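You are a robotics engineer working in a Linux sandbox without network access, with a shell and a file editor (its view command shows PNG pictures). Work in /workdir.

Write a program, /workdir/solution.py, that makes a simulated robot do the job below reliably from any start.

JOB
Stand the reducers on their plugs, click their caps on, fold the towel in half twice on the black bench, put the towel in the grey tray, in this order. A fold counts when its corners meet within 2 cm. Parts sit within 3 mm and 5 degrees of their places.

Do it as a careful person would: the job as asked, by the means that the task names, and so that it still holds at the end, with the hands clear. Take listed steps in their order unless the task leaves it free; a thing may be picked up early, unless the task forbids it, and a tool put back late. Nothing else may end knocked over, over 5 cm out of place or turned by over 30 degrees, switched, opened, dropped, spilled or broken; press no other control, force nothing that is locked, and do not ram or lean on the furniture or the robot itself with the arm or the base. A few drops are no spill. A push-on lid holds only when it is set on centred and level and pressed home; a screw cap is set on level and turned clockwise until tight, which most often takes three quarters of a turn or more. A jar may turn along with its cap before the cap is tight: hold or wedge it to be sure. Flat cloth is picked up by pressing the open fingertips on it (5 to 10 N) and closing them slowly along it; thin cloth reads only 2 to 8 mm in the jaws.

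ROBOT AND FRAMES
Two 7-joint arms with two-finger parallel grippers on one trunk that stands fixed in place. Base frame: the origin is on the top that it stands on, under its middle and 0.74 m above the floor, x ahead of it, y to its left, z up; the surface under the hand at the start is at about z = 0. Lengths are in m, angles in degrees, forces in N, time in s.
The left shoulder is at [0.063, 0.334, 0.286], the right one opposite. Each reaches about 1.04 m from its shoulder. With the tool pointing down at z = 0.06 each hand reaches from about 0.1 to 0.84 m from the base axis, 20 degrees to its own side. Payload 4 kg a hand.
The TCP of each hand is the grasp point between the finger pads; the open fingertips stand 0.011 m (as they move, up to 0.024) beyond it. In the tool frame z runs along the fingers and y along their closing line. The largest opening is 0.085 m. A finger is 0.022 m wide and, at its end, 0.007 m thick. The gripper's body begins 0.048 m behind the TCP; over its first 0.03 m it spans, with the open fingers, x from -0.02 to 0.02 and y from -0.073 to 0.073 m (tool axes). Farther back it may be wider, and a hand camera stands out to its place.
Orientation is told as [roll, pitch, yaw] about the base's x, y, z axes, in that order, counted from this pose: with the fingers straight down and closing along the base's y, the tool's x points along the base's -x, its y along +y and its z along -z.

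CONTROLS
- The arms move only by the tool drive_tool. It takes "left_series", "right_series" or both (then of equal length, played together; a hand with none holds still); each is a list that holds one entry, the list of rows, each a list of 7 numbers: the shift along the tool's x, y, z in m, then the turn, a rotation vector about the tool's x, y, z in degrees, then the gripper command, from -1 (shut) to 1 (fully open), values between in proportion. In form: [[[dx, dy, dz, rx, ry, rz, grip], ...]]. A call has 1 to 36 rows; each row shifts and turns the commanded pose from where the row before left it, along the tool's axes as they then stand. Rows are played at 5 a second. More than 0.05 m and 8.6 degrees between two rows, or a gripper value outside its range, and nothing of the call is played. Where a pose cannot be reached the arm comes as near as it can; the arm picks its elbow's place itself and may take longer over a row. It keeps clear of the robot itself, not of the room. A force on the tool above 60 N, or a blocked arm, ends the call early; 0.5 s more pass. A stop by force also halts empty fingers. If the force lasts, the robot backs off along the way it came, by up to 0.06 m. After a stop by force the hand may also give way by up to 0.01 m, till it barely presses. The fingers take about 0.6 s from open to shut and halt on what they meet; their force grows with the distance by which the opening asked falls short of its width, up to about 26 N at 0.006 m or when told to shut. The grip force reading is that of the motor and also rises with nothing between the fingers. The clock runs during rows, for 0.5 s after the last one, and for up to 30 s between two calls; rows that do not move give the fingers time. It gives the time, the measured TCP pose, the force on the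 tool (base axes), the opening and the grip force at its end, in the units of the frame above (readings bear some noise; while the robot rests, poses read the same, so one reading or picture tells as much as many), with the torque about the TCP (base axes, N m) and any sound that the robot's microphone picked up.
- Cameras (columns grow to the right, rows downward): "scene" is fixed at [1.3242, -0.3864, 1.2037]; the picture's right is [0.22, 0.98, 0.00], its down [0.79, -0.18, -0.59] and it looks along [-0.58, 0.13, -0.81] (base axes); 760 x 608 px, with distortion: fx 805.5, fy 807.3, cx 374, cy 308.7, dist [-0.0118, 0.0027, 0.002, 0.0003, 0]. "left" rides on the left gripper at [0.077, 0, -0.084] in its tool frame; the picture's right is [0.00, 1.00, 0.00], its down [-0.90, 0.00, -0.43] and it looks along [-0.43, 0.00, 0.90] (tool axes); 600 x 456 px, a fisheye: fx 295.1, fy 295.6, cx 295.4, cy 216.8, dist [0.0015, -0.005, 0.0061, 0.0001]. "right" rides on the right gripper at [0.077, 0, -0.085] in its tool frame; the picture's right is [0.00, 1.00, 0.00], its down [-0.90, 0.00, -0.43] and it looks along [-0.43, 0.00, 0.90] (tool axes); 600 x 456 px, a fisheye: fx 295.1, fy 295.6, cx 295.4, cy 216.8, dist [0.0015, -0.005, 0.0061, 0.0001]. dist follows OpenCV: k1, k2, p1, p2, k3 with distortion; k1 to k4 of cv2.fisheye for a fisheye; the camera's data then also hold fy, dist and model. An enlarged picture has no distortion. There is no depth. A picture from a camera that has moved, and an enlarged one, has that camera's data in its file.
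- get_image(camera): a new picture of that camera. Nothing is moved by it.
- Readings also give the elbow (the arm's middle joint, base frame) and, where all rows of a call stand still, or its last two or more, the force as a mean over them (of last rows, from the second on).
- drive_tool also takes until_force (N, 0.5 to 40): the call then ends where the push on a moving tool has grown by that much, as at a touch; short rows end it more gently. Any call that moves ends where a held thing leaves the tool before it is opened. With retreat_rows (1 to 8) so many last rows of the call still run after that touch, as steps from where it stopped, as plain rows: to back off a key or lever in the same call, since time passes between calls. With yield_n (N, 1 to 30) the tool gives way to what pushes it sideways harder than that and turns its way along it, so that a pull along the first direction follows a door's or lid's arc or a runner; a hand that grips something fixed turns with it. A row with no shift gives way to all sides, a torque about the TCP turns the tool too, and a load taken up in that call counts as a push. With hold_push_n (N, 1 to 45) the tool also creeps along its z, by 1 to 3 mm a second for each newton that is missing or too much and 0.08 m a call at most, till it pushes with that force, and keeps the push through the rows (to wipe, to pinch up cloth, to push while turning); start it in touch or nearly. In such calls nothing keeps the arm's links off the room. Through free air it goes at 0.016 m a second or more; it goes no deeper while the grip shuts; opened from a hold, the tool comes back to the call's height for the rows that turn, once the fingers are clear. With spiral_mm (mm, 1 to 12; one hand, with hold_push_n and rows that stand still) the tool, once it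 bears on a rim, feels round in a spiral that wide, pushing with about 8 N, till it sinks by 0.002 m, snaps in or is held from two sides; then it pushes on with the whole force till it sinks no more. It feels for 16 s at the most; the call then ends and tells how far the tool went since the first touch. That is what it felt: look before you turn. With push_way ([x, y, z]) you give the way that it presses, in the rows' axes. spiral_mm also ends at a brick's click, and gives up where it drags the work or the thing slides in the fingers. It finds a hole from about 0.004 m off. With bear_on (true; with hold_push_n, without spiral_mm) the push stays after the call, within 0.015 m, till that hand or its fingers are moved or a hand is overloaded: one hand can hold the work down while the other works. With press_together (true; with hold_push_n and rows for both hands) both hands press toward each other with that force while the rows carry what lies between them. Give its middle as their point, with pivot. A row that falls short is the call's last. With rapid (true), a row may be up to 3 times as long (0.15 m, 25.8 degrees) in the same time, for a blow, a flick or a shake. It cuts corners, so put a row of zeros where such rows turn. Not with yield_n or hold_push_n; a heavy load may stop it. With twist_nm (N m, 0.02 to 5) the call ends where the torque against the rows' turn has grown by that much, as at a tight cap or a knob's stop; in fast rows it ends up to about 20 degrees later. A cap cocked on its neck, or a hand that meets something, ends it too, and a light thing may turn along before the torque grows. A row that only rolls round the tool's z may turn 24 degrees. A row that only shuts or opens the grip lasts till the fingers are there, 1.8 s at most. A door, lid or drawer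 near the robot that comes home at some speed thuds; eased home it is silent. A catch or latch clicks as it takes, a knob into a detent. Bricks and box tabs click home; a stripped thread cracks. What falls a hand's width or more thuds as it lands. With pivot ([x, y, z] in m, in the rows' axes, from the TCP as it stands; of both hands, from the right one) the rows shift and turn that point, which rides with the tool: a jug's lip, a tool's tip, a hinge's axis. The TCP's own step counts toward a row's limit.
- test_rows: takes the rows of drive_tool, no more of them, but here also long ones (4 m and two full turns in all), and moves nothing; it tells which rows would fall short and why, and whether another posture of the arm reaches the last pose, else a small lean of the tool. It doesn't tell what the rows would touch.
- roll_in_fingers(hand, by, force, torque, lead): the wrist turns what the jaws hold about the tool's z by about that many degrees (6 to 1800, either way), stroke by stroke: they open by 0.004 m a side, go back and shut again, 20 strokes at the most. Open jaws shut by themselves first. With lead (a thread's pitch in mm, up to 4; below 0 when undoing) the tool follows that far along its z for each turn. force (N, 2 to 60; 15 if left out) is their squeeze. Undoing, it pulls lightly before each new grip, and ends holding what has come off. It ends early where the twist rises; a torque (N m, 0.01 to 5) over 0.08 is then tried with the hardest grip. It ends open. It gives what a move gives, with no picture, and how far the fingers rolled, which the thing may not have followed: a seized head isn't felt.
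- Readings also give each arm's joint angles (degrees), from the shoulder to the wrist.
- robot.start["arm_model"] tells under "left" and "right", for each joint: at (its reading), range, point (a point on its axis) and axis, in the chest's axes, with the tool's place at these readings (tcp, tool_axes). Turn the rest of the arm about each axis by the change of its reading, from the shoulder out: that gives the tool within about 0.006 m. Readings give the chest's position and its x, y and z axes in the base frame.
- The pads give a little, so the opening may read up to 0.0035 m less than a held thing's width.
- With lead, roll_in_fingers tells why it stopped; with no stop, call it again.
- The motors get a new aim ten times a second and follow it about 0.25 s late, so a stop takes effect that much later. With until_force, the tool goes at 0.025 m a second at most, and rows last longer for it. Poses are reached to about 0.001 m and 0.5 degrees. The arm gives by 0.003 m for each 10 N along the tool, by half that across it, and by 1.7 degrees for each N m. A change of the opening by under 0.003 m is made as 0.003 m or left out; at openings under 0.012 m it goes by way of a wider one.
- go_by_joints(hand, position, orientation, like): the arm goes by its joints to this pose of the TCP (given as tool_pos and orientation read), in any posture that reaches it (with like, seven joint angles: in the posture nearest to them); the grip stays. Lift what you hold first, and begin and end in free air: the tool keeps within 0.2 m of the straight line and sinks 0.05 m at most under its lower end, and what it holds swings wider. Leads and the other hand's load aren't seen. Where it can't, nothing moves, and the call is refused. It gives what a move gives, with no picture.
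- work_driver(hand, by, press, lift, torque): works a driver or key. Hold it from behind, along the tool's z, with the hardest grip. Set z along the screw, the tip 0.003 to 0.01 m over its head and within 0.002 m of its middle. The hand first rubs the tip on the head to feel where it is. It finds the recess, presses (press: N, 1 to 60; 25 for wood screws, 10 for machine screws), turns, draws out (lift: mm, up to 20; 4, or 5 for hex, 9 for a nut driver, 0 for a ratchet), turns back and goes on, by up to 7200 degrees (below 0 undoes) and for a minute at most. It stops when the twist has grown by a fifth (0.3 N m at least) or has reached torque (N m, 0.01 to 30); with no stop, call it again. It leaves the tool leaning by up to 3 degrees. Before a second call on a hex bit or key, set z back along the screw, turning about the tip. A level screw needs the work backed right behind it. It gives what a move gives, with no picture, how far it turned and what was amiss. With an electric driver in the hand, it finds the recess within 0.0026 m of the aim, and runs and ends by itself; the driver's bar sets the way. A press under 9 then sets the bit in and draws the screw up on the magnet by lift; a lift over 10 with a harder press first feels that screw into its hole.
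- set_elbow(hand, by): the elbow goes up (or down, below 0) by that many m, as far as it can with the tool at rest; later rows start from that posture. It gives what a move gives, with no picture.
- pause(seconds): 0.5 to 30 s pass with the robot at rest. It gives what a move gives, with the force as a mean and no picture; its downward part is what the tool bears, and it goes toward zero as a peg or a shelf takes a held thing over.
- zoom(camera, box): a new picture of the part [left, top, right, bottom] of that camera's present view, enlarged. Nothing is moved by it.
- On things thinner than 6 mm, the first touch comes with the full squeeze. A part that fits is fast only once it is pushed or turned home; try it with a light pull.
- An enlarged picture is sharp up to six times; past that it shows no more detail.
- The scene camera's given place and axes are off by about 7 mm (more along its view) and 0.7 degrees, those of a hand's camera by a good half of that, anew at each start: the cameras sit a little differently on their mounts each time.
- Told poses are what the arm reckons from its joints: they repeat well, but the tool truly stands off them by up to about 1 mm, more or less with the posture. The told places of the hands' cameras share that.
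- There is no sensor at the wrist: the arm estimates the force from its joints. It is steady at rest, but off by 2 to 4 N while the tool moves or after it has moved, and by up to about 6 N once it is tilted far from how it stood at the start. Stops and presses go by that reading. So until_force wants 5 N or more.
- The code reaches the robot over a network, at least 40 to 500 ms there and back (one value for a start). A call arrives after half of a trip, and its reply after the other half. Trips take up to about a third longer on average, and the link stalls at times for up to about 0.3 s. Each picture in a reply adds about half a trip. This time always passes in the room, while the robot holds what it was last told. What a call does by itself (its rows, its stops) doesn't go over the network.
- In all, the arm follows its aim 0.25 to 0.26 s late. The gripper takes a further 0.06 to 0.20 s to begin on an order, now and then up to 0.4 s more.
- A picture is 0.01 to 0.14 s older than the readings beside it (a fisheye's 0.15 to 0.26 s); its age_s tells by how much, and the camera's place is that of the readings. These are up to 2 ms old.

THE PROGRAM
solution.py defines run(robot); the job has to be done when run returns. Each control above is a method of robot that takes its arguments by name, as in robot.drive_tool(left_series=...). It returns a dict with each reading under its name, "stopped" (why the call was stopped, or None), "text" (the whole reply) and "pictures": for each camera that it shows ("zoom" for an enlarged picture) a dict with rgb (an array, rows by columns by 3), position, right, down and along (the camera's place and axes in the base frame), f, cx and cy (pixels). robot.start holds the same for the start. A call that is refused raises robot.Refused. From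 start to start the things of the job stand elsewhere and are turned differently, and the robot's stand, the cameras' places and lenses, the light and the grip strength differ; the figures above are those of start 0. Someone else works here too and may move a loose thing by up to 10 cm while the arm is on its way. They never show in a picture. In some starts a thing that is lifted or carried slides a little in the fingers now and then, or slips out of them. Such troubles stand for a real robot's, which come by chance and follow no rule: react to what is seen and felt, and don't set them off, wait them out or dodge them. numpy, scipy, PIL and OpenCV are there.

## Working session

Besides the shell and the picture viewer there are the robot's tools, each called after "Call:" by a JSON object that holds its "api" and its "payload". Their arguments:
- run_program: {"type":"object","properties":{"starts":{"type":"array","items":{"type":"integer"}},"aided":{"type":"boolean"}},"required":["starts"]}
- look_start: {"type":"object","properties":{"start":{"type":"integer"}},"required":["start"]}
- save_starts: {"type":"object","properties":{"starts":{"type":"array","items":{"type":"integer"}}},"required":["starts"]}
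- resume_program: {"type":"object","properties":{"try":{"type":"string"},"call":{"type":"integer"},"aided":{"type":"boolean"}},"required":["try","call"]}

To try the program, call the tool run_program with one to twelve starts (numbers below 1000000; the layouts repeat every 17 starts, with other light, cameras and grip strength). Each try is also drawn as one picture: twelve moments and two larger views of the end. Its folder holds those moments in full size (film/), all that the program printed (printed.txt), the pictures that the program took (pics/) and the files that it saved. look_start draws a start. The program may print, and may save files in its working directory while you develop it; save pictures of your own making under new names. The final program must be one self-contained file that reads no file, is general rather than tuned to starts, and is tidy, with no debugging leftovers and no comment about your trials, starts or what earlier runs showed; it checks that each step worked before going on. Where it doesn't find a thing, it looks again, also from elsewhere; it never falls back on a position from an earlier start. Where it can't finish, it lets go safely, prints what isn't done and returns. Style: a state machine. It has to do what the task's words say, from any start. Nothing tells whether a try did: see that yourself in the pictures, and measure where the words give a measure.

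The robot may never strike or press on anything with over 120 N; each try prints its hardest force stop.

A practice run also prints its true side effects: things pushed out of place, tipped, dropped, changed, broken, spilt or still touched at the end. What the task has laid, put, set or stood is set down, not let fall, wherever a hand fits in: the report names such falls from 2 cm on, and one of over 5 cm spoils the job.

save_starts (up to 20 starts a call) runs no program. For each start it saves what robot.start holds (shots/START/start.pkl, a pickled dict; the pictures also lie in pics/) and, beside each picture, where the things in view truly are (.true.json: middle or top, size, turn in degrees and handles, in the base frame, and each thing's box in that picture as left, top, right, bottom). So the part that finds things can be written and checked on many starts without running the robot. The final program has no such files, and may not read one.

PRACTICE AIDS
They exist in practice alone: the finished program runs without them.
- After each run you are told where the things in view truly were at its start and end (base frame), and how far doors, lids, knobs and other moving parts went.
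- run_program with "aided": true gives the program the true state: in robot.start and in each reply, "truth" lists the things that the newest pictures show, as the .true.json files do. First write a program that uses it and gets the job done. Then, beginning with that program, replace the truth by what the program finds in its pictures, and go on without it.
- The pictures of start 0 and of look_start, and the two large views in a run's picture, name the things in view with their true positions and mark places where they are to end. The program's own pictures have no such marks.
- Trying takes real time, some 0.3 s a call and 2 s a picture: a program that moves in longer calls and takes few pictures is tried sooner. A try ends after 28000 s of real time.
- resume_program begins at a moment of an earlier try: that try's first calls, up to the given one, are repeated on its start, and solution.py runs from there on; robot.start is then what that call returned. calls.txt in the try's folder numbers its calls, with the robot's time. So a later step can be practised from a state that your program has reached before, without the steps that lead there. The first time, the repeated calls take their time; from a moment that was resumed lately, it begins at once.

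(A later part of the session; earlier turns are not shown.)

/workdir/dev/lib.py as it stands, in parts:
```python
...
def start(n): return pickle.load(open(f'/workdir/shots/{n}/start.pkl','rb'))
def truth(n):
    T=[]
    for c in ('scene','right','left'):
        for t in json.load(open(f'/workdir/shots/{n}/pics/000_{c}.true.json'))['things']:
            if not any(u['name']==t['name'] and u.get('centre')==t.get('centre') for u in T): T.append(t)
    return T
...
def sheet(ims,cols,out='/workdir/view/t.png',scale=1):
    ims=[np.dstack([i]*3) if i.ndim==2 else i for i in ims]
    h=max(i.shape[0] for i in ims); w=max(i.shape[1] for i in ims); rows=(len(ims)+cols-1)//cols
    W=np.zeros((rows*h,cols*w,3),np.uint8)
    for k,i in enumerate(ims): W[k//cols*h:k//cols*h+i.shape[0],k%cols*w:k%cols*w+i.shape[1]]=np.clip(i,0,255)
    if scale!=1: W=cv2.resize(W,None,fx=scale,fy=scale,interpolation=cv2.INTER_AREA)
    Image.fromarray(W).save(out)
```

```bash
cd /workdir; cat dev/src/30_body.py dev/src/40_fit.py
```

```text
# ---------------------------------------------------------------- the robot

class Body:
    """The robot's arms, grippers and cameras."""

    def __init__(self, robot):
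        self.robot = robot
        self.reading = robot.start
        self.opening = {hand: OPEN for hand in HANDS}
        self.mounts = {camera: np.zeros(6) for camera in ("scene",) + HANDS}
        self.shoulder, self.wrist_sense = {}, {}
        for hand in HANDS:
            model = robot.start["arm_model"][hand]
            points = np.array(model["point"])
            self.shoulder[hand] = points[1] + robot.start["chest position"]
            self.wrist_sense[hand] = np.sign(np.dot(model["axis"][6], np.array(model["tool_axes"])[2]))
            self.upper_arm, self.forearm = norm(points[3] - points[1]), norm(points[5] - points[3])
            self.hand_length = norm(points[5] - model["tcp"])

    def place(self, hand):
        return np.array(self.reading[f"{hand}_tool_pos"], float)

    def axes(self, hand):
        return Rotation.from_euler("xyz", self.reading[f"{hand}_orientation"], degrees=True).as_matrix() @ TOOL_DOWN

    def width(self, hand):
        return self.reading[f"{hand}_width"]

    def force(self, hand):
        return np.array(self.reading[f"{hand}_force"], float)

    def pose(self, hand):
        """The measured pose; its yaw counts whole turns as the last joint does."""
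        pose = np.r_[self.place(hand), tool_angles(self.axes(hand))]
        wound = self.middle_yaw(hand, pose) - self.wrist_sense[hand] * self.reading[f"{hand}_joint angles"][6]
        pose[3] = wound + wrap(pose[3] - wound)
        return pose

    def middle_yaw(self, hand, place):
        """The yaw at which the last joint is in the middle of its range."""
        return bearing(np.asarray(place)[..., :2] - self.shoulder[hand][:2]) + 180.0

    def arm(self, hand, poses):
        """Wrist and elbow for these poses, and the room in metres that is left to the arm's limits."""
        along = tool_axes(poses)[..., 2]
        wrist = poses[..., :3] - self.hand_length * along
        span = wrist - self.shoulder[hand]
        length = np.clip(norm(span), 0.15, self.upper_arm + self.forearm - 1e-4)
        ahead = (length ** 2 + self.upper_arm ** 2 - self.forearm ** 2) / (2 * length)
        aside = unit(UP - unit(span) * unit(span)[..., 2:])
        elbow = self.shoulder[hand] + unit(span) * ahead[..., None] + aside * np.sqrt(self.upper_arm ** 2 - ahead ** 2)[..., None]
        bend = np.degrees(np.arccos(np.clip(np.sum(unit(wrist - elbow) * along, -1), -1, 1)))
        wound = np.abs(poses[..., 3] - self.middle_yaw(hand, poses))
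        limits = [self.upper_arm + self.forearm - 0.012 - norm(span), norm(span) - 0.255, norm(span[..., :2]) - 0.15,
                  (112 - bend) * 0.003, (bend - 12) * 0.003, (150 - wound) * 0.002]
        return wrist, elbow, np.min(limits, 0)

    def view(self, camera, picture=None):
        """A new picture of that camera, or one that was taken with the present readings."""
        picture = picture or self.robot.get_image(camera=camera)["pictures"][camera]
        tool = (self.place(camera), self.axes(camera), self.width(camera)) if camera in HANDS else None
        return View(picture, camera, tool).mount(self.mounts[camera])

    def rows(self, tracks, openings):
        rows = []
        for before, after, opening in zip(tracks[:-1], tracks[1:], openings):
            axes = tool_axes(before)
            turn = Rotation.from_matrix(axes.T @ tool_axes(after)).as_rotvec(degrees=True)
            grip = np.clip(2 * opening / OPEN - 1, -1, 1)
            rows.append([float(v) for v in (*((after[:3] - before[:3]) @ axes), *turn, grip)])
        return rows

    def move(self, paths, speed=0.2, openings=None, rest=1, least=1, **options):
        """Drive each hand through its poses, leg by leg and together, then stand still for some rows.

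        Openings are reached gradually over the first leg. Returns why the call was stopped, if it was.
        """
        paths = {hand: np.atleast_2d(np.array(path, float)) for hand, path in paths.items()}
        tracks = {hand: [self.pose(hand)] for hand in paths}
        grips = {hand: [] for hand in paths}
        for leg in range(len(next(iter(paths.values())))):
            steps = {hand: paths[hand][leg] - tracks[hand][-1] for hand in paths}
            count = max(max(norm(step[:3]) / (0.2 * speed), norm(step[3:]) / 8.0) for step in steps.values())
            count = max(int(np.ceil(count - 1e-6)), least)
            for hand, step in steps.items():
                wanted = (openings or {}).get(hand, self.opening[hand])
                tracks[hand] += list(tracks[hand][-1] + np.outer(np.arange(1, count + 1) / count, step))
                grips[hand] += list(np.linspace(self.opening[hand], wanted, count + 1)[1:])
                self.opening[hand] = wanted
        rows = {hand: self.rows(track + track[-1:] * rest, grips[hand] + grips[hand][-1:] * rest) for hand, track in tracks.items()}
        return self.play(rows, **options)

    def play(self, rows, **options):
        for first in range(0, len(next(iter(rows.values()))), 36):
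            self.reading = self.robot.drive_tool(**{f"{hand}_series": [part[first:first + 36]] for hand, part in rows.items()}, **options)
            if self.reading["stopped"]:
                break
        return self.reading["stopped"]

    def stay(self, hands, rows=1, **options):
        return self.move({hand: self.pose(hand) for hand in hands}, rest=rows - 1, **options)

    def grip(self, openings, rows=1, **options):
        """Bring the fingers to these openings over so many rows, with the hands at rest."""
        return self.move({hand: self.pose(hand) for hand in openings}, openings=openings, least=rows, **options)

    def settle(self, hand, pose):
        """Go to a pose close by, and take out what the arm falls short of it."""
        for _ in range(3):
            miss = pose - self.pose(hand)
            if norm(miss[:2]) < 0.0004 and abs(miss[2]) < 0.001 and norm(miss[3:]) < 0.5:
                break
            self.move({hand: pose}, speed=0.08)

    def lift(self, hand, by, speed=0.12):
        return self.move({hand: shifted(self.pose(hand), [0, 0, by])}, speed=speed)

    def lower(self, hand, z, force, speed=0.02):
        """Go straight down to this height; True if the hand met something on the way."""
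        return bool(self.move({hand: raised(self.pose(hand), z)}, speed=speed, until_force=force))

    def elbow_up(self, hand):
        short = self.arm(hand, self.pose(hand))[1][2] - self.reading[f"{hand}_elbow"][2]
        if short > 0.025:
            self.reading = self.robot.set_elbow(hand=hand, by=float(short))


def hand_balls(width):
    """Balls [x, y, z, radius], in the tool's frame, that cover a hand at this opening."""
    gap, tip = width / 2, tip_reach(width)
    finger = [(-0.007, gap + 0.004, tip - 0.005, 0.005), (0.007, gap + 0.004, tip - 0.005, 0.005),
              (-0.005, gap + 0.007, tip - 0.022, 0.009), (0.005, gap + 0.007, tip - 0.022, 0.009),
              (0.0, gap + 0.016, tip - 0.046, 0.017), (0.0, gap / 2 + 0.034, -0.068, 0.021)]
    trunk = [(0.0, 0.0, z, 0.046) for z in (-0.1, -0.15, -0.2, -0.25, -0.31)]
    fittings = [(0.086, 0.0, -0.097, 0.026), (0.056, 0.0, -0.115, 0.02), (0.055, 0.0, -0.19, 0.045), (-0.045, 0.0, -0.105, 0.03)]
    return np.array(finger + [(x, -y, z, r) for x, y, z, r in finger] + trunk + fittings)


class Room:
    """What the hands have to keep clear of, and the choice of poses and ways among it."""

    def __init__(self, body):
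        self.body = body
        self.leaflet = None
        self.posts = np.zeros((0, 4))

    def balls(self, hand, poses, width):
        """Middles and radii of balls over the hand, then over the arm, and the room to the arm's limits."""
        local = hand_balls(width)
        middles = poses[..., None, :3] + np.einsum("...ij,kj->...ki", tool_axes(poses), local[:, :3])
        wrist, elbow, room = self.body.arm(hand, poses)
        shares = np.linspace(0.2, 1.0, 5)[:, None]
        shoulder = self.body.shoulder[hand]
        limbs = [wrist[..., None, :] + shares * (elbow - wrist)[..., None, :], shoulder + shares * (elbow - shoulder)[..., None, :]]
        return np.concatenate([middles] + limbs, -2), np.r_[local[:, 3], np.full(10, 0.05)], room

    def gaps(self, hand, poses, width, posts=None, other=None):
        """For each pose, the least gap between the arm and things, and the room to the arm's limits.

        Posts are upright cylinders [x, y, radius, top]; other is the pose of the other hand.
        """
        poses = np.asarray(poses, float)
        middles, radii, room = self.balls(hand, poses, width)
        own = [(*self.body.shoulder[h][:2], 0.06, 0.36) for h in HANDS] + [(0.0, 0.0, 0.06, 0.16), (-0.01, 0.0, 0.035, 1.0)]
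        posts = np.concatenate([self.posts if posts is None else np.reshape(posts, (-1, 4)), own])
        near = middles[..., :-10, None, :]
        beside = np.maximum(norm(near[..., :2] - posts[:, :2]) - posts[:, 2], 0.0)
        gap = (np.hypot(beside, np.maximum(near[..., 2] - posts[:, 3], 0.0)).min(-1) - radii[:-10]).min(-1)
        gap = np.minimum(gap, (middles[..., 4:, 2] - radii[4:])[..., radii[4:] > 0.015].min(-1))
        if self.leaflet is not None:
            gap = np.minimum(gap, (self._to_leaflet(middles) - radii).min(-1) - 0.008)
        fellow = HANDS[1 - HANDS.index(hand)]
        others, other_radii, _ = self.balls(fellow, self.body.pose(fellow) if other is None else np.asarray(other), self.body.opening[fellow])
        apart = norm(middles[..., :, None, :] - others[..., None, :, :]) - radii[:, None] - other_radii
        return np.minimum(gap, apart.min((-1, -2)) - 0.01), room

    def _to_leaflet(self, points):
        local = in_frame(self.leaflet, points)
        depth, height = local[..., 1] + LEAFLET_HALF[1], points[..., 2]
        slope = unit(LEAFLET_SLOPE)
        front = height * -slope[0] - depth * slope[1]
        over = -depth * slope[0] + height * slope[1] - norm(LEAFLET_SLOPE)
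        section = np.where((front > 0) & (over > 0), np.hypot(front, over),
                           np.max([front, height - LEAFLET_SLOPE[1], depth - 2 * LEAFLET_HALF[1]], 0))
        return np.hypot(np.maximum(section, 0.0), np.maximum(np.abs(local[..., 0]) - LEAFLET_HALF[0], 0.0))

    def in_sight(self, view, place):
        """Whether the camera sees this place of the bench, and not the leaflet in front of it."""
        return self.leaflet is None or self._to_leaflet(np.linspace(at_height(place, 0.02), view.place, 80)).min() > 0.004

    def strain(self, hand, poses, width, posts=None, other=None, rise=0.06):
        """How awkward it is to work at each pose and to rise from it; 100 and more where it can't be done."""
        poses = np.asarray(poses, float)
        gap, room = np.minimum(self.gaps(hand, poses, width, posts, other),
                               self.gaps(hand, shifted(poses, [0, 0, rise]), width, posts, other))
        wound = np.abs(poses[..., 3] - self.body.middle_yaw(hand, poses))
        return (600 * np.maximum(0.014 - gap, 0) + 30 * np.maximum(0.04 - gap, 0) + 60 * np.maximum(0.025 - room, 0)
                + (wound / 110) ** 2 + 100 * (gap < 0.001) + (room < 0) * (100 - 1000 * room))

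    def way(self, hand, goal, height, width):
        """Poses that lead from where the hand is to the goal: up, across and down."""
        start = self.body.pose(hand)
        aside = across(unit(goal[:2] - start[:2]))
        best = None
        for extra, bow in sorted(itertools.product((0.0, 0.05, 0.12, 0.24), (0.0, -0.08, 0.08, -0.18, 0.18)), key=lambda c: c[0] + abs(c[1])):
            first, last = (raised(pose, max(pose[2], height + extra)) for pose in (start, goal))
            path = [first, shifted((first + last) / 2, bow * aside), last, goal]
            legs = np.concatenate([np.linspace(a, b, 8) for a, b in zip(path[:2], path[1:3])])
            gap, room = self.gaps(hand, legs, width)
            slack = min(gap.min() - min(0.02, gap[0], gap[-1]), room.min() - min(0.0, room[0]))
            if best is None or slack > best[0]:
                best = slack, path
            if slack > -0.001:
                break
        return [pose for before, pose in zip([start] + best[1], best[1]) if norm(pose - before) > 0.002] or [goal]

    def travel(self, hand, goal, height, opening=None, speed=0.24):
        """Take the hand to the goal, crossing at this height at least."""
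        body = self.body
        opening = body.opening[hand] if opening is None else opening
        for _ in range(3):
            path = self.way(hand, goal, height, max(opening, body.width(hand)))
            stopped = body.move({hand: path}, speed=speed, openings={hand: opening}, rest=2)
            miss = body.pose(hand) - goal
            if norm(miss[:3]) < 0.006 and norm(miss[3:]) < 3.0:
                return
            if stopped and "left the tool" in stopped:
                raise Trouble("the load has left the fingers")
            body.elbow_up(hand)
        raise Trouble(f"the {hand} hand doesn't get to its place")


# ---------------------------------------------------------------- reducers and caps

CARRY_HEIGHT = 0.122
FINGER_PLAY = 0.024


class Fitter:
    """Finds the reducers and caps and fits them on the plate."""

    def __init__(self, body, room):
        self.body, self.room = body, room
        self.hand = "right"
        self.plate = None
        self.loose = []
        self.stood, self.capped = set(), set()
        self.held = None

    def posts(self, but=None, seat=None):
        """The things on the bench as upright cylinders, without one loose part or one seat."""
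        posts = []
        for part in self.loose:
            if part is not but:
                posts += [(*part.place, part.kind.radius, 0.012), (*part.place, max(part.kind.grip_width / 2, 0.8 * part.kind.radius), part.kind.height)]
        for index, (size, _) in enumerate(SEATS):
            top = PLATE_TOP + (REDUCERS[size].height + 0.003 if index in self.stood else PLUGS[size].height)
            if index != seat:
                posts.append((*seat_place(self.plate, index), CAPS[size].radius, top))
        rim = grid(np.linspace(-0.104, 0.104, 15), [-0.06, 0.06]).reshape(-1, 2).tolist() + grid([-0.104, 0.104], np.linspace(-0.045, 0.045, 7)).reshape(-1, 2).tolist()
        return np.array(posts + [(*place, 0.011, PLATE_TOP) for place in on_bench(self.plate, rim)])

    def off_plate(self, place):
        return np.any(np.abs(in_frame(self.plate, place)) > PLATE_HALF + 0.008)

    def note(self, view, middle, half=0.3):
        """Bring the list of loose parts up to date with a picture."""
        def plain(place):
            """Whether a part that stood here could not be missed in the picture."""
            around = at_height(place + 0.03 * ring(8), 0.0)
            return (view.fisheye and norm(place - view.place[:2]) < 0.8 * view.place[2] and np.all(np.abs(place - middle[:2]) < half - 0.04)
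                    and view.shows(around).all() and view.shows(around + 0.045 * UP).all())

        seen = find_parts(view, [*REDUCERS.values(), *CAPS.values()], Plan.around(middle, half, 0.0015))
        seen = [p for p in seen if self.off_plate(p.place) and self.room.in_sight(view, p.place)]
        if view.camera == "scene":
            seen = [p for p in seen if all(norm(old.place - p.place) > 0.03 for old in self.loose)]
        kept = [old for old in self.loose if not plain(old.place) and all(norm(old.place - p.place) > 0.03 for p in seen)]
        self.loose = seen + kept
        self.room.posts = self.posts()
        return seen

    def look_pose(self, target, height, turn=0.0):
        """An easy pose, about this much turned from the wrist's middle, whose camera looks at the target."""
        hand = self.hand
        yaws = self.body.middle_yaw(hand, target) + turn + np.arange(-45.0, 46.0, 15.0)
        options = grid(yaws, np.arange(-30.0, 41.0, 10.0), [0.0, 0.04, 0.08]).reshape(-1, 3)
        poses = np.c_[np.tile(at_height(target, height), (len(options), 1)), options[:, :2], np.zeros(len(options))]
        poses[:, :2] -= heading(options[:, 0] + 180) * (0.1 * height - 0.03) + unit(target[:2] - self.body.shoulder[hand][:2]) * options[:, 2:]
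        strain = self.room.strain(hand, poses, OPEN, rise=0.0) + np.abs(options[:, 1]) / 10 + 20 * options[:, 2] + np.abs(options[:, 0] - yaws[3]) / 20
        return poses[strain.argmin()]

    def look(self, target, height, turn=0.0):
        self.room.travel(self.hand, self.look_pose(target, height, turn), height, OPEN)
        return self.body.view(self.hand)

    def calibrate(self):
        """Measure the plate from several sides, which also tells how the hand's camera is mounted."""
        views, plates = [], []
        for height, turn in ((0.26, 0), (0.13, -85), (0.11, 0), (0.13, 85)):
            view = self.look(self.plate[:2], height, turn)
            plate = find_plate(view)
            if plate is not None:
                self.plate = measure_plate(view, plate)[0]
                views.append(view)
                plates.append(self.plate)
        if len(views) < 3:
            raise Trouble("the plate isn't seen from enough sides")
        self.body.mounts[self.hand], self.plate, fit = calibrate_on_plate(views, plates)
        dbg('calibration', len(views), fit, self.body.mounts[self.hand] * 1e3)
        if fit < 0.6:
            raise Trouble("the views of the plate don't agree")
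        return views

    def level_of(self, kind):
        """The height at which the foot of such a part comes to rest on its seat."""
        return PLATE_TOP + (REDUCERS[kind.size].height - 0.010 if kind.colour else 0.0)

    def grip_poses(self, kind, foot, lean):
        """Poses, one for each yaw, at which the fingers hold a part whose foot is here."""
        yaws = self.body.middle_yaw(self.hand, foot) + np.arange(-135.0, 136.0, 7.5)
        poses = np.c_[np.tile(foot, (len(yaws), 1)), yaws, np.full(len(yaws), lean), np.zeros(len(yaws))]
        along = tool_axes(poses)[..., 2]
        tilt = np.radians(abs(lean))
        tips = foot + UP * (kind.grip_height + (0.011 * np.sin(tilt) if kind.colour else 0.004 * np.sin(tilt)))
        pinched = tips[2] + 0.5 * (kind.height - kind.grip_height) * (1 if kind.colour else 1.6)
        back = (pinched - tips[2]) / np.cos(tilt)
        poses[:, :3] = at_height(foot, pinched) - along * (tip_reach(kind.grip_width) - back)
        return poses

    def choose(self, part, seat):
        """The poses at which to take the part and to fit it; they share their lean."""
        kind, width = part.kind, part.kind.grip_width + FINGER_PLAY
        best = None
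        for lean in (0, 6, -6, 12, -12, 18, -18, 24, -24, 30, -30, 36, 42, 48):
            if best and best[0] < abs(lean) / 3:
                break
            takes = self.grip_poses(kind, at_height(part.place, 0.0), lean)
            fits = self.grip_poses(kind, at_height(seat_place(self.plate, seat), self.level_of(kind)), lean)
            strain = (self.room.strain(self.hand, takes, width, self.posts(but=part), rise=0.09)[:, None]
                      + self.room.strain(self.hand, fits, width - 0.008, self.posts(but=part, seat=seat))
                      + np.abs(takes[:, None, 3] - fits[:, 3]) / 150 + abs(lean) / 3)
            take, fit = np.unravel_index(strain.argmin(), strain.shape)
            if best is None or strain.min() < best[0]:
                best = strain.min(), takes[take], fits[fit]
        return best

    def pick(self, kind, seat):
        """Take a loose part of this kind; returns the pose at which it is to be fitted."""
        body, hand = self.body, self.hand
        options = [(*self.choose(part, seat), part) for part in self.loose if part.kind == kind]
        strain, take, fit, part = min(options, key=lambda o: o[0] + 3 * norm(o[3].place - self.plate[:2]))
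        if strain >= 100:
            raise Trouble(f"there is no way to take a {kind.name}")
        above = raised(take, max(take[2] + 0.06, 0.09))
        self.room.travel(hand, above, CARRY_HEIGHT, kind.grip_width + FINGER_PLAY)
        for pose in (above, shifted(take, [0, 0, kind.height - kind.grip_height + 0.012])):
            body.settle(hand, pose)
            view = body.view(hand)
            if pose is above:
                self.note(view, part.place, 0.2)
            place, match = measure_upright(view, kind, part.place, doubt=0.006)
            dbg('look', kind.name, place, (place - part.place) * 1e3, match, take, strain)
            if match < 0.55 or norm(place - part.place) > 0.012:
                self.loose = [p for p in self.loose if norm(p.place - part.place) > 0.005]
                self.room.travel(hand, raised(take, 0.16), 0.16)
                self.note(body.view(hand), part.place)
                raise Trouble(f"the {kind.name} is no longer where it was")
            take = shifted(take, place - part.place)
            part = Part(kind, place)
        body.settle(hand, raised(take, body.place(hand)[2]))
        if body.lower(hand, take[2], 12.0, speed=0.025) and body.place(hand)[2] > take[2] + 0.003:
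            body.lift(hand, 0.06)
            raise Trouble(f"the fingers met something beside the {kind.name}")
        body.settle(hand, take)
        body.grip({hand: kind.grip_width - 0.012}, rows=3, rest=2)
        self.loose = [p for p in self.loose if norm(p.place - part.place) > 0.02]
        self.room.posts = self.posts()
        self.held = kind, (at_height(part.place, 0.0) - body.place(hand)) @ body.axes(hand)
        if not self.holding():
            self.let_go()
            raise Trouble(f"the fingers missed the {kind.name}")
        return fit

    def holding(self):
        return self.held is not None and abs(self.body.width(self.hand) - self.held[0].grip_width + 0.001) < 0.005

    def let_go(self):
        kind, self.held = self.held[0], None
        self.body.grip({self.hand: kind.grip_width + FINGER_PLAY - 0.008}, rows=2)
        self.body.lift(self.hand, 0.045)

    def foot(self):
        return self.body.place(self.hand) + self.body.axes(self.hand) @ self.held[1]

    def aim(self, seat, fit, gap):
        """Bring the held part over its seat, by a picture that shows both."""
        body, hand, kind = self.body, self.hand, self.held[0]
        view = body.view(hand)
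        foot, swing, match = measure_held(view, kind, self.foot())
        dbg('held', (foot - self.foot()) @ body.axes(hand) * 1e3, (foot - body.place(hand)) @ body.axes(hand) * 1e3, swing, match, body.width(hand) * 1e3)
        if not self.holding():
            raise Trouble(f"the {kind.name} has slipped out")
        if match > 0.5:
            self.held = kind, (foot - body.place(hand)) @ body.axes(hand)
        goal = seat_place(self.plate, seat)
        pose = fit.copy()
        pose[:3] = at_height(goal, self.level_of(kind) + gap) - tool_axes(pose) @ self.held[1]
        body.settle(hand, pose)

    def stand(self, seat, fit):
        body, hand, kind = self.body, self.hand, self.held[0]
        self.room.travel(hand, raised(fit, max(fit[2] + 0.035, 0.1)), CARRY_HEIGHT, speed=0.2)
        self.aim(seat, fit, 0.016)
        seated = body.place(hand)[2] - self.foot()[2] + PLATE_TOP
        body.lower(hand, seated - 0.004, 9.0, speed=0.015)
        dbg('stand', (body.place(hand)[2] - seated) * 1e3, (self.foot()[:2] - seat_place(self.plate, seat)) * 1e3, body.force(hand))
        self.let_go()
        self.stood.add(seat)
        self.room.posts = self.posts()

    def cap(self, seat, fit):
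        body, hand, kind = self.body, self.hand, self.held[0]
        self.room.travel(hand, raised(fit, max(fit[2] + 0.035, 0.1)), CARRY_HEIGHT, speed=0.2)
        self.aim(seat, fit, 0.014)
        seated = body.place(hand)[2] - self.foot()[2] + self.level_of(kind)
        def say(what):
            dbg(what, round((body.place(hand)[2] - seated) * 1e3, 1), np.round((self.foot()[:2] - seat_place(self.plate, seat)) * 1e3, 1), body.force(hand), body.width(hand), {k: v for k, v in body.reading.items() if not k.startswith(('left', 'right', 'chest', 'truth', 'pictures', 'text'))})
        body.lower(hand, seated - 0.004, 7.0, speed=0.015)
        say('touch')
        for f in (10, 20, 30):
            body.stay([hand], 5, hold_push_n=f, push_way=[float(v) for v in -body.axes(hand)[2]])
            say(f)
        body.lift(hand, 0.011)
        say('unload')
        self.let_go()
        self.capped.add(seat)
```

```bash
cd /workdir; cat dev/hx.py; cat dev/exp_fit.py; cat dev/e25.py; cat dev/e20.py; cat dev/lib.py; cat dev/last.sh dev/crop.py
```

```text
ARM_MODEL = {'left': {'at': [25.22, 37.6, -14.8, 46.68, 9.03, 96.58, 144.01], 'range': [[-175.0, 175.0], [-126.0, 126.0], [-175.0, 175.0], [2.0, 145.0], [-175.0, 175.0], [-117.0, 117.0], [-175.0, 175.0]], 'point': [[0.06, 0.33, -0.1283], [0.0623, 0.3349, 0.0], [0.1811, 0.2859, 0.1667], [0.2935, 0.2262, 0.3344], [0.4572, 0.0995, 0.3592], [0.5422, 0.0375, 0.3713], [0.5421, 0.0374, 0.2039]], 'axis': [[0.0, 0.0, -1.0], [0.4261, 0.9047, 0.0], [0.552, -0.26, 0.7923], [0.5951, 0.7884, -0.1559], [0.8037, -0.584, 0.1144], [0.5878, 0.809, 0.0], [-0.0002, 0.0002, -1.0]], 'slides': [False, False, False, False, False, False, False], 'tcp': [0.5421, 0.0374, 0.0618], 'tool_axes': [[-1.0, 0.0002, 0.0002], [0.0002, 1.0, 0.0002], [-0.0002, 0.0002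, -1.0]]}, 'right': {'at': [48.78, 22.23, 84.63, 97.41, -22.43, 81.14, -140.96], 'range': [[-175.0, 175.0], [-126.0, 126.0], [-175.0, 175.0], [2.0, 145.0], [-175.0, 175.0], [-117.0, 117.0], [-175.0, 175.0]], 'point': [[0.06, -0.33, -0.1283], [0.064, -0.3335, 0.0], [0.1213, -0.2779, 0.1948], [0.1772, -0.2132, 0.3871], [0.3405, -0.3381, 0.3525], [0.4219, -0.404, 0.3362], [0.4219, -0.4037, 0.1687]], 'axis': [[0.0, 0.0, 1.0], [-0.7522, 0.6589, 0.0], [-0.2493, -0.2846, -0.9257], [0.5368, 0.7549, -0.3767], [-0.7671, 0.6226, 0.1544], [0.6302, 0.7764, 0.0003], [0.0001, -0.0004, 1.0]], 'slides': [False, False, False, False, False, False, False], 'tcp': [0.4219, -0.4037, 0.0267], 'tool_axes': [[-1.0, 0.0005, 0.0001], [0.0005, 1.0, 0.0004], [-0.0001, 0.0004, -1.0]]}}
import time as _time
_T0 = _time.time()

def dev_body(robot):
    robot.start.setdefault("arm_model", ARM_MODEL)
    robot.start.setdefault("chest position", [-0.0002, -0.0, 0.2858])
    body = Body(robot)
    for h in HANDS:
        w = body.width(h)
        body.opening[h] = OPEN if w > 0.08 else 0.0 if w < 0.015 else w
    return body

def say(body, what, hands=HANDS):
    r = body.reading
    dbg('%.1f (%d)' % (r['time'], _time.time() - _T0), what, *[x for h in hands for x in (h[0], body.pose(h), 'F', body.force(h).round(1), 'w%.1f' % (body.width(h) * 1e3))], (r['stopped'] or '')[:70], r.get('heard') or '')

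def towel(body, cam='scene'):
    r = body.robot.get_image(camera=cam)
    t = [x for x in r.get('truth', []) if x['name'] == 'towel']
    if not t: return None
    t = t[0]
    c = np.array(t['own_corners'])
    dbg('  towel', c, 'sides', norm(c - np.roll(c, -1, 0)), 'diag', norm(c[:2] - c[2:]), {k: v for k, v in t.items() if k not in ('name', 'own_corners', 'corners', 'box')})
    return c

def uv(u, v): return u * heading(135) + v * heading(45)

def easy(body, hand, xyz, yaw=None):
    """Least-lean pose that the arm reaches at this place."""
    mid = body.middle_yaw(hand, xyz)
    yaws = [mid] if yaw is None else [y for y in yaw + 180 * np.arange(-3, 4) if abs(y - mid) < 140]
    o = grid(yaws, np.arange(-60., 61, 5)).reshape(-1, 2)
    poses = np.c_[np.tile(xyz, (len(o), 1)), o, np.zeros(len(o))]
    room = body.arm(hand, poses)[2]
    return poses[(np.abs(o[:, 1]) + 3000 * np.maximum(0.012 - room, 0) + np.abs(o[:, 0] - mid) / 100).argmin()]

def pinch(body, hand, xy, yaw, opening=0.04, over=0.12, pics=False):
    pose = easy(body, hand, np.r_[xy, 0.03], yaw)
    pose[:3] = np.r_[xy, 0.011 * np.sin(np.radians(abs(pose[4])))] - tool_axes(pose)[:, 2] * tip_reach(opening)
    body.move({hand: [raised(body.pose(hand), max(over, body.place(hand)[2])), raised(pose, over), shifted(pose, [0, 0, 0.008])]}, openings={hand: opening})
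    if pics: towel(body, hand)
    down = [float(v) for v in -body.axes(hand)[2]]
    body.stay([hand], 2, hold_push_n=8, push_way=down); say(body, 'pressed', [hand])
    body.grip({hand: 0.0}, rows=5, hold_push_n=8, push_way=down); say(body, 'shut', [hand])
    body.lift(hand, 0.025); say(body, 'lifted', [hand])
    if pics: towel(body, hand)

PARK = {'left': np.array([0.36, 0.36, 0.33, 150, 0, 0]), 'right': np.array([0.5, -0.45, 0.36, 170, 0, 0])}
def park(body, hand):
    body.move({hand: [raised(body.pose(hand), max(0.2, body.place(hand)[2])), PARK[hand]]}, speed=0.24)
def top(body, hand, xy=None):
    p = easy(body, hand, np.r_[uv(-0.42, 0.16) if xy is None else xy, 0.3])
    p[:2] -= 0.02 * heading(p[3] + 180)
    body.move({hand: [raised(body.pose(hand), max(0.15, body.place(hand)[2])), p]}, speed=0.24, openings={hand: OPEN})
    return towel(body, hand)

def corners(body):
    r = body.robot.get_image(camera='scene')
    return np.array([x for x in r['truth'] if x['name'] == 'towel'][0]['own_corners'])

def upright(body, hand, xyz, yaw):
    mid = body.middle_yaw(hand, xyz)
    return np.r_[xyz, mid + (yaw - mid + 90) % 180 - 90, 0, 0]

def pinch2(body, where, opening=0.03, inset=0.008, keep=True, force=6, over=0.12):
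    """where: hand -> (xy, inward direction in degrees[, yaw]); the inner finger stays put"""
    P = {h: upright(body, h, np.r_[w[0] + inset * heading(w[1]), tip_reach(opening) + 0.0015], w[1] + 90) for h, w in where.items()}
    for h, w in where.items():
        if len(w) > 2: P[h][3] = w[2]
    body.move({h: [raised(body.pose(h), max(over, body.place(h)[2])), raised(P[h], over), raised(P[h], 0.04), P[h]] for h in P}, openings={h: opening for h in P})
    body.move({h: shifted(body.pose(h), heading(where[h][1]) * opening / 2 * keep) for h in P}, openings={h: 0.0 for h in P}, least=5, hold_push_n=force)
    say(body, 'shut', list(P))
    body.move({h: raised(body.pose(h), 0.04) for h in P})
    return {h: body.pose(h) for h in P}

def bis(c, k): return bearing(unit(c[k - 1, :2] - c[k, :2]) + unit(c[(k + 1) % 4, :2] - c[k, :2]))

def duo(body, legs, **k):
    """legs: list of (left xyz, right xyz, left yaw, right yaw)"""
    def p(h, xyz, yaw):
        o = grid(np.arange(-50., 51, 5), np.arange(-50., 51, 5)).reshape(-1, 2)
        poses = np.c_[np.tile(np.r_[xyz, yaw], (len(o), 1)), o]
        poses[:, :3] -= tool_axes(poses)[..., 2] * 0.024
        return poses[(norm(o) + 3000 * np.maximum(0.008 - body.arm(h, poses)[2], 0)).argmin()]
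    body.move({'left': [p('left', l[0], l[2]) for l in legs], 'right': [p('right', l[1], l[3]) for l in legs]}, **k)
    say(body, 'duo')

def take(body, K, over=0.2):
    todo = dict(K)
    for inset, opening in ((0.012, 0.04), (0.014, 0.055), (0.02, 0.06)):
        c = corners(body)
        pinch2(body, {h: (c[k, :2], bis(c, k)) for h, k in todo.items()}, opening, inset, False, 8, over)
        todo = {h: k for h, k in todo.items() if body.width(h) < 0.0007}
        over = 0.05
        if not todo: break
    return {h: body.pose(h) for h in K}

def stretch(body, gap, leg):
    for k in range(10):
        d = unit(body.place('left') - body.place('right'))
        if (body.force('right') - body.force('left')) @ d > 5: break
        gap += 0.008
        duo(body, [leg(gap)], speed=0.1, rest=2)
    dbg('gap', gap - 0.012)
    return gap - 0.012

def meet(c):
    dbg('   meet 0-3', (c[0] - c[3]) * 1e3, '1-2', (c[1] - c[2]) * 1e3, '0-1', (c[0] - c[1]) * 1e3, '3-2', (c[3] - c[2]) * 1e3, 'max %.1f' % (1e3 * norm(c[:, None] - c).max()))

def arch(body, A, B, Y0, Y1, apex, end=0.008, speed=0.12, upto=1.0, start=0.0):
    S = [0.0, 0.1, 0.3, 0.5, 0.7, 0.88, 0.96, 1.0]; Z = [0.015, 0.3 * apex, 0.8 * apex, apex, 0.75 * apex, 0.3 * apex, 0.02, end]
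    duo(body, [(np.r_[A[0] + s * (B[0] - A[0]), z], np.r_[A[1] + s * (B[1] - A[1]), z], Y0[0] + s * (Y1[0] - Y0[0]), Y0[1] + s * (Y1[1] - Y0[1])) for s, z in zip(S, Z) if start < s <= upto], speed=speed)

def release(body, w=0.016):
    body.grip({h: w for h in HANDS}, rest=1)
    body.move({h: [shifted(body.pose(h), [0, 0, 0.03]), raised(body.pose(h), 0.14)] for h in HANDS}, speed=0.12)

def pinch3(body, W, opening=0.04, force=8, over=0.12, rows=5):
    """W: hand -> (xy, yaw)"""
    P = {h: np.r_[w[0], tip_reach(opening) + 0.004, w[1], 0, 0] for h, w in W.items()}
    body.move({h: [raised(body.pose(h), max(over, body.place(h)[2])), raised(P[h], over), raised(P[h], 0.045)] for h in P}, openings={h: opening for h in P}, rest=2)
    body.move(P, speed=0.06, rest=2); say(body, 'down', list(P))
    body.stay(list(P), 2, hold_push_n=force); say(body, 'pressed', list(P))
    body.grip({h: 0.0 for h in P}, rows=rows, hold_push_n=force)
    say(body, 'shut', list(P))
    return {h: body.pose(h) for h in P}

def pair(P):
    d = P['left'][:2] - P['right'][:2]; a0 = bearing(d); gap = norm(d)
    def leg(mid, ang, z, g=gap): return (np.r_[mid + heading(ang) * g / 2, z], np.r_[mid - heading(ang) * g / 2, z], P['left'][3] + ang - a0, P['right'][3] + ang - a0)
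    return leg, (P['left'][:2] + P['right'][:2]) / 2, a0, gap

def lay(body, leg, end, ang, way, hang, drag=0.04, z=0.008):
    w = heading(way)
    duo(body, [leg(end - w * (hang + drag + 0.02), ang, hang + 0.03)], speed=0.12, rest=4)
    duo(body, [leg(end - w * (hang + drag - 0.03), ang, hang - 0.02), leg(end - w * (0.02 + drag / 2), ang, 0.03), leg(end, ang, z)], speed=0.1)

def pinch4(body, W, opening=0.044, force=6, over=0.12, rows=5, part=0.013, rise=0.0035):
    """W: hand -> (xy, yaw)"""
    c0 = corners(body)
    P = {h: np.r_[w[0], tip_reach(opening) + 0.001, w[1], 0, 0] for h, w in W.items()}
    body.move({h: [raised(body.pose(h), max(over, body.place(h)[2])), raised(P[h], over), raised(P[h], 0.04)] for h in P}, openings={h: opening for h in P}, rest=1)
    body.move(P, speed=0.06, rest=1)
    body.stay(list(P), 5, hold_push_n=force)
    body.grip({h: part for h in P}, rows=rows, hold_push_n=force)
    say(body, 'part', list(P)); dbg('   moved', (corners(body) - c0) * 1e3)
    body.move({h: shifted(body.pose(h), [0, 0, rise]) for h in P}, rest=0)
    say(body, 'risen', list(P))
    body.grip({h: 0.0 for h in P}, rest=0)
    say(body, 'shut', list(P)); dbg('   moved', (corners(body) - c0) * 1e3)
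    return {h: body.pose(h) for h in P}

MOUNT = np.array([0.253, 3.5, -2.5, 0.428, 3.7, 1.5]) / 1e3
def survey(body, xy, z=0.36):
    body.mounts['right'] = MOUNT
    p = easy(body, 'right', np.r_[xy, z]); p[:2] += 0.04 * heading(p[3] + 180)
    body.move({'right': [raised(body.pose('right'), max(0.15, body.place('right')[2])), p]}, speed=0.24, openings={'right': OPEN}, rest=2)
    o = Outline.find(body.view('right')); k, stray = o.corners()
    dbg('outline', k, 'stray %.1f' % (stray * 1e3), norm(k - np.roll(k, -1, 0)) * 1e3, o.hidden.sum())
    return k

def near_yaw(body, hand, xy, yaw):
    mid = body.middle_yaw(hand, xy)
    return mid + wrap(yaw - mid)

def ears(body, k):
    c = corners(body)
    dbg('   ears', [np.r_[p[:2] - k[norm(k - p[:2]).argmin()], p[2]] * 1e3 for p in c])

def pinch5(body, W, opening=0.044, force=6, over=0.12, rows=5, part=0.013, rise=0.0):
    P = {h: np.r_[w[0], tip_reach(opening) + 0.001, w[1], 0, 0] for h, w in W.items()}
    body.move({h: [raised(body.pose(h), max(over, body.place(h)[2])), raised(P[h], over), raised(P[h], 0.04)] for h in P}, openings={h: opening for h in P}, rest=1)
    body.move(P, speed=0.06, rest=1)
    body.stay(list(P), 4, hold_push_n=force)
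    if rise:
        body.grip({h: part for h in P}, rows=rows, hold_push_n=force, rest=0)
        body.move({h: shifted(body.pose(h), [0, 0, rise]) for h in P}, rest=0)
        body.grip({h: 0.0 for h in P}, rest=0)
    else:
        body.grip({h: 0.0 for h in P}, rows=rows, hold_push_n=force, rest=0)
    say(body, 'shut', list(P))
    return {h: body.pose(h) for h in P}

def duo2(body, P, legs, **k):
    """legs: (mid, ang, z, gap, tilt, way): tilt leans the hands so that the fingers point back along way"""
    a0 = bearing(P['left'][:2] - P['right'][:2]); paths = {h: [] for h in HANDS}
    for mid, ang, z, gap, tilt, way in legs:
        for h, s in (('left', 1), ('right', -1)):
            p = np.r_[mid + s * heading(ang) * gap / 2, z, P[h][3] + ang - a0, 0, tilt]
            if tool_axes(p)[:2, 2] @ heading(way) > 0: p[5] *= -1
            p[:3] -= tool_axes(p)[:, 2] * 0.024
            paths[h].append(p)
    return body.move(paths, **k)

def offs(c, way, pairs=((0, 3), (1, 2))):
    w = heading(way)
    return [np.array([(c[a] - c[b])[:2] @ w, (c[a] - c[b])[:2] @ across(w), (c[a] - c[b])[2]]) * 1e3 for a, b in pairs]

def lay2(body, P, end, ang, way, hang, gap, drag=0.04, z=0.008, speed=0.1):
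    w = heading(way)
    duo2(body, P, [(end - w * (hang + drag + 0.02), ang, hang + 0.03, gap, 0, way)], speed=0.12, rest=4)
    c = corners(body)
    duo2(body, P, [(end - w * (hang + drag - 0.03), ang, hang - 0.02, gap, 0, way), (end - w * (0.02 + drag / 2), ang, 0.03, gap, 0, way), (end, ang, z, gap, 0, way)], speed=speed)
    return c

def frame(c, way, origin):
    w = heading(way)
    return np.c_[(origin - c[:, :2]) @ w, (c[:, :2] - origin) @ across(w), c[:, 2]] * 1e3

def zs(body): return ['%.1f' % (1e3 * body.place(h)[2]) for h in HANDS], [body.force(h)[2] for h in HANDS], [body.width(h) * 1e3 for h in HANDS]
def pics(body): body.robot.get_image(camera='left'); body.robot.get_image(camera='right')

def pinch6(body, W, way, opening=0.044, force=6, over=0.12, rows=5, part=0.013, clear=0.003):
    c0 = corners(body)
    P = {h: np.r_[w[0], tip_reach(opening) + 0.001, w[1], 0, 0] for h, w in W.items()}
    body.move({h: [raised(body.pose(h), max(over, body.place(h)[2])), raised(P[h], over), raised(P[h], 0.04)] for h in P}, openings={h: opening for h in P}, rest=1)
    body.move(P, speed=0.06, rest=1)
    body.stay(list(P), 4, hold_push_n=force); dbg('pressed', *zs(body))
    body.grip({h: part for h in P}, rows=rows, hold_push_n=force, rest=0); dbg('part', *zs(body), (frame(corners(body), way, 0) - frame(c0, way, 0))[:, :2])
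    body.move({h: shifted(body.pose(h), [0, 0, 0.0035 + clear]) for h in P}, rest=0); dbg('risen', *zs(body))
    body.grip({h: 0.0 for h in P}, rest=0); dbg('shut', *zs(body), (frame(corners(body), way, 0) - frame(c0, way, 0))[:, :2])
    return {h: body.pose(h) for h in P}
def run(robot):
    import time
    t0 = time.time()
    body = Body(robot); room = Room(body); fitter = Fitter(body, room)
    first = {c: body.view(c, robot.start["pictures"][c]) for c in ("scene",) + HANDS}
    fitter.plate = find_plate(first["scene"])
    room.leaflet, _ = find_leaflet(first["scene"])
    park = np.array([0.36, 0.36, 0.33, 150, 0, 0])
    body.move({'left': park, 'right': raised(body.pose('right'), 0.34)}, speed=0.24)
    views = fitter.calibrate()
    dbg('mount', np.round(body.mounts['right'], 4), fitter.plate, time.time() - t0)
    lf, sc = find_leaflet(views[0]); dbg(room.leaflet, lf, sc)
    if sc > 3: room.leaflet = lf
    fitter.note(views[0], fitter.plate, 0.5)
    fitter.note(fitter.look(on_bench(fitter.plate, [-0.28, 0.12]), 0.26), fitter.plate, 0.6)
    kinds = [*REDUCERS.values(), *CAPS.values()]
    for c in ('scene', 'left'):
        m = calibrate_on_parts(first[c], find_parts(first[c], kinds, Plan(*BENCH_PART, 0.0015)), fitter.loose)
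        dbg(c, m * 1e3 if m is not None else None)
        if m is not None: body.mounts[c] = m
    fitter.note(first['scene'].mount(body.mounts['scene']), fitter.plate, 0.6)
    dbg(len(fitter.loose), [(p.kind.name, np.round(p.place, 3)) for p in fitter.loose])
    for kinds, step in ((REDUCERS, fitter.stand), (CAPS, fitter.cap)):
        for seat, (size, _) in enumerate(SEATS):
            for attempt in range(3):
                try:
                    fit = fitter.pick(kinds[size], seat)
                    step(seat, fit)
                    break
                except Trouble as e:
                    dbg('TROUBLE', e)
            dbg(body.reading['time'], round(time.time() - t0), body.reading['right_joint angles'])
    fitter.look(fitter.plate[:2], 0.15)

def run(robot):
    body = dev_body(robot)
    k = np.array([[0.234, -0.208], [0.515, -0.307], [0.580, -0.120], [0.303, -0.019]])
    m = [(k[0] + k[1]) / 2, (k[2] + k[3]) / 2]
    m.sort(key=lambda p: -p[1])
    side = unit(m[0] - m[1]); a = bearing(side)
    W = {'left': (m[0] - 0.017 * side, near_yaw(body, 'left', m[0], a + 180)), 'right': (m[1] + 0.012 * side, near_yaw(body, 'right', m[1], a))}
    P = pinch6(body, W, a + 90, over=0.2, opening=0.052, part=0.014, clear=0.002); pics(body)
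    leg, mid, a0, gap = pair(P)
    duo2(body, P, [(mid, a0, 0.15, gap, 0, 0)], speed=0.12, rest=0)
    way = 225; u = -0.38
    def show(n): dbg(n, frame(corners(body), way, (body.place('left') + body.place('right'))[:2] / 2)[[0, 3, 2, 1]].T.round())
    def go(legs, g=0.0, **k): return duo2(body, P, [(uv(u, v), 135, z, gap + g, 0, way) for v, z in legs], **k)
    go([(0.48, 0.15), (0.48, 0.012)], speed=0.15, rest=1); show('hang')
    go([(0.27, 0.012), (0.25, 0.008)], speed=0.08); show('laid'); pics(body)
    release(body, 0.04); show('free'); pics(body); meet(towel(body))
    park(body, 'left'); survey(body, uv(u, 0.3), 0.22)

def run(robot):
    body = dev_body(robot)
    k = np.array([[0.712, -0.111], [0.508, 0.099], [0.226, -0.174], [0.428, -0.387]])
    side = unit(k[1] - k[0]); a = bearing(side)
    d = 0.0037
    W = {'left': ((k[1] + k[2]) / 2 + d * heading(45) - 0.011 * side, a), 'right': ((k[0] + k[3]) / 2 + d * heading(45) + 0.011 * side, a)}
    P = pinch6(body, W, 225, over=0.2); pics(body)
    leg, mid, a0, gap = pair(P)
    duo2(body, P, [(mid, a0, 0.21, gap, 0, 0)], speed=0.12, rest=2); pics(body)
    end = uv(-0.44, 0.1)
    c = lay2(body, P, end, 160, 250, 0.178, gap + 0.002)
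    dbg('hang', offs(c, 250), 'laid', offs(corners(body), 250)); pics(body)
    release(body, 0.03)
    dbg('free', offs(corners(body), 250)); pics(body)
    park(body, 'left'); survey(body, uv(-0.41, 0.18))
import glob,os,pickle,json,time,sys
from PIL import Image
for _f in sorted(glob.glob('/workdir/dev/src/*.py')): exec(compile(open(_f).read(),_f,'exec'))
def start(n): return pickle.load(open(f'/workdir/shots/{n}/start.pkl','rb'))
def truth(n):
    T=[]
    for c in ('scene','right','left'):
        for t in json.load(open(f'/workdir/shots/{n}/pics/000_{c}.true.json'))['things']:
            if not any(u['name']==t['name'] and u.get('centre')==t.get('centre') for u in T): T.append(t)
    return T
def sview(s,c):
    tool=None if c=='scene' else (np.array(s[c+'_tool_pos']),Rotation.from_euler('xyz',s[c+'_orientation'],degrees=True).as_matrix()@TOOL_DOWN,s[c+'_width'])
    return View(s['pictures'][c],c,tool)
def loadpic(path):
    d = json.load(open(path[:-4] + '.json')); d['rgb'] = np.array(Image.open(path).convert('RGB')); return d
CAMAX=np.array([[0,1,0],[-.903,0,-.43],[-.43,0,.903]])
def fview(path,width=0.085,mount=None):
    p=loadpic(path); c=path[:-4].split('_')[-1]; tool=None
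    if c in HANDS:
        M=np.array([p['right'],p['down'],p['along']]); R=M.T@CAMAX; tool=(np.array(p['position'])-R@[.077,0,-.0845],R,width)
    v=View(p,c,tool)
    return v.mount(mount) if mount is not None else v
def sheet(ims,cols,out='/workdir/view/t.png',scale=1):
    ims=[np.dstack([i]*3) if i.ndim==2 else i for i in ims]
    h=max(i.shape[0] for i in ims); w=max(i.shape[1] for i in ims); rows=(len(ims)+cols-1)//cols
    W=np.zeros((rows*h,cols*w,3),np.uint8)
    for k,i in enumerate(ims): W[k//cols*h:k//cols*h+i.shape[0],k%cols*w:k%cols*w+i.shape[1]]=np.clip(i,0,255)
    if scale!=1: W=cv2.resize(W,None,fx=scale,fy=scale,interpolation=cv2.INTER_AREA)
    Image.fromarray(W).save(out)
#!/bin/bash
# usage: last.sh FROM COLS WIDTH
cd /workdir; date; R=${RUN:-$(ls -d runs/* | tail -1)}; cat $R/dbg.txt $R/printed.txt | cut -c1-330; python3 dev/tile.py ${2:-4} ${3:-480} $(ls $R/pics/*.png | awk -F/ -v n=$1 '{split($4,a,"_"); if (a[1]+0>n) print}')
import sys,glob
from PIL import Image, ImageDraw
R=sorted(glob.glob('/workdir/runs/*'))[-1]
fs=[f for f in sorted(glob.glob(R+'/pics/*.png')) if int(f.split('/')[-1].split('_')[0])>int(sys.argv[1]) and 'scene' not in f]
cols=int(sys.argv[2]); box=tuple(map(int,sys.argv[3].split(','))) if len(sys.argv)>3 else (100,170,500,330)
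w,h=box[2]-box[0],box[3]-box[1]
W=Image.new('RGB',(cols*w,(len(fs)+cols-1)//cols*h))
for k,f in enumerate(fs):
    W.paste(Image.open(f).crop(box),(k%cols*w,k//cols*h)); ImageDraw.Draw(W).text((k%cols*w+3,k//cols*h+2),f.split('/')[-1][:-4],fill=(255,255,0))
W.save('/workdir/view/t.png')
```

```bash
cd /workdir; python3 - <<'E'
import sys; sys.path.insert(0,'dev')
from lib import *
ims=[start(n)['pictures']['scene']['rgb'] for n in (0,1,2,3,13,16)]
sheet(ims,3,scale=0.8)
for n in range(17):
    T=truth(n)
    out=[]
    for t in T:
        if any(k in t['name'] for k in ('tray','bench','towel','plate','leaf')):
            out.append((t['name'][:12], np.round(t.get('centre',t.get('top',[0,0,0])),3).tolist(), t.get('yaw',t.get('turn'))))
    print(n,out)
print([ (t['name'],[k for k in t]) for t in truth(1)][:30:3])
E
```

```text
0 [('towel', [0.345, -0.087, 0.021], None), ('black bench', [0.341, -0.225, 0.0], 135.0), ('towel tray', [0.153, 0.121, 0.004], 139.0), ('fittings lea', [0.32, -0.529, 0.133], 127.0)]
1 [('towel', [0.381, -0.154, 0.027], None), ('black bench', [0.376, -0.26, 0.0], 135.0), ('towel tray', [0.229, 0.1, 0.004], 139.0), ('fittings lea', [0.471, -0.613, 0.133], 149.0)]
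2 [('towel', [0.225, -0.264, 0.02], None), ('black bench', [0.182, -0.35, 0.0], 90.0), ('towel tray', [0.298, 0.062, 0.004], 116.0), ('grey tray', [0.298, 0.062, 0.013], 116.0)]
3 [('towel', [0.259, -0.266, 0.024], None), ('black bench', [0.182, -0.35, 0.0], 90.0), ('towel tray', [0.271, 0.064, 0.004], 82.0), ('fittings lea', [-0.006, -0.629, 0.133], 73.0)]
4 [('towel', [0.26, -0.267, 0.023], None), ('black bench', [0.182, -0.35, 0.0], 90.0), ('towel tray', [0.295, 0.031, 0.004], 99.0), ('grey tray', [0.295, 0.031, 0.013], 99.0)]
5 [('towel', [0.314, -0.123, 0.021], None), ('black bench', [0.305, -0.26, 0.0], 135.0), ('towel tray', [0.177, 0.146, 0.004], 131.0), ('fittings lea', [0.383, -0.584, 0.133], 131.0)]
6 [('towel', [0.283, -0.255, 0.021], None), ('black bench', [0.182, -0.35, 0.0], 90.0), ('towel tray', [0.299, 0.037, 0.004], 105.0), ('grey tray', [0.299, 0.037, 0.013], 105.0)]
7 [('towel', [0.306, -0.268, 0.022], None), ('black bench', [0.182, -0.35, 0.0], 90.0), ('towel tray', [0.239, 0.032, 0.004], 67.0), ('grey tray', [0.239, 0.032, 0.013], 67.0)]
8 [('towel', [0.38, -0.122, 0.021], None), ('black bench', [0.376, -0.26, 0.0], 135.0), ('towel tray', [0.195, 0.14, 0.004], 163.0), ('fittings lea', [0.4, -0.555, 0.133], 129.0)]
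9 [('towel', [0.261, -0.285, 0.022], None), ('black bench', [0.182, -0.35, 0.0], 90.0), ('towel tray', [0.29, 0.07, 0.004], 60.0), ('grey tray', [0.29, 0.07, 0.013], 60.0)]
10 [('towel', [0.371, -0.172, 0.022], None), ('black bench', [0.376, -0.26, 0.0], 135.0), ('towel tray', [0.208, 0.125, 0.004], 130.0), ('fittings lea', [0.355, -0.563, 0.133], 130.0)]
11 [('towel', [0.303, -0.138, 0.022], None), ('black bench', [0.305, -0.26, 0.0], 135.0), ('towel tray', [0.151, 0.117, 0.004], 134.0), ('fittings lea', [0.408, -0.551, 0.133], 130.0)]
12 [('towel', [0.38, -0.122, 0.021], None), ('black bench', [0.376, -0.26, 0.0], 135.0), ('towel tray', [0.233, 0.138, 0.004], 119.0), ('fittings lea', [0.393, -0.534, 0.133], 148.0)]
13 [('towel', [0.29, -0.171, 0.022], None), ('black bench', [0.305, -0.26, 0.0], 135.0), ('towel tray', [0.185, 0.146, 0.004], 133.0), ('fittings lea', [0.356, -0.592, 0.133], 124.0)]
14 [('towel', [0.316, -0.113, 0.021], None), ('black bench', [0.305, -0.26, 0.0], 135.0), ('towel tray', [0.156, 0.117, 0.004], 132.0), ('fittings lea', [0.389, -0.552, 0.133], 144.0)]
15 [('towel', [0.315, -0.174, 0.024], None), ('black bench', [0.305, -0.26, 0.0], 135.0), ('towel tray', [0.178, 0.16, 0.004], 141.0), ('fittings lea', [0.318, -0.573, 0.133], 128.0)]
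16 [('towel', [0.385, -0.14, 0.025], None), ('black bench', [0.376, -0.26, 0.0], 135.0), ('towel tray', [0.218, 0.137, 0.004], 151.0), ('grey tray', [0.218, 0.137, 0.013], 151.0)]
[('large reducer', ['name', 'centre', 'size', 'yaw', 'tilt', 'foot_top_z', 'box']), ('small reducer', ['name', 'centre', 'size', 'yaw', 'tilt', 'foot_top_z', 'box']), ('red dust cap', ['name', 'centre', 'size', 'yaw', 'tilt', 'foot_top_z', 'box']), ('yellow dust cap', ['name', 'centre', 'size', 'yaw', 'tilt', 'foot_top_z', 'box']), ('towel', ['name', 'centre', 'corners', 'top_z', 'own_corners', 'lies_open', 'box']), ('fittings leaflet', ['name', 'centre', 'size', 'yaw', 'tilt', 'foot_top_z', 'box'])]
```

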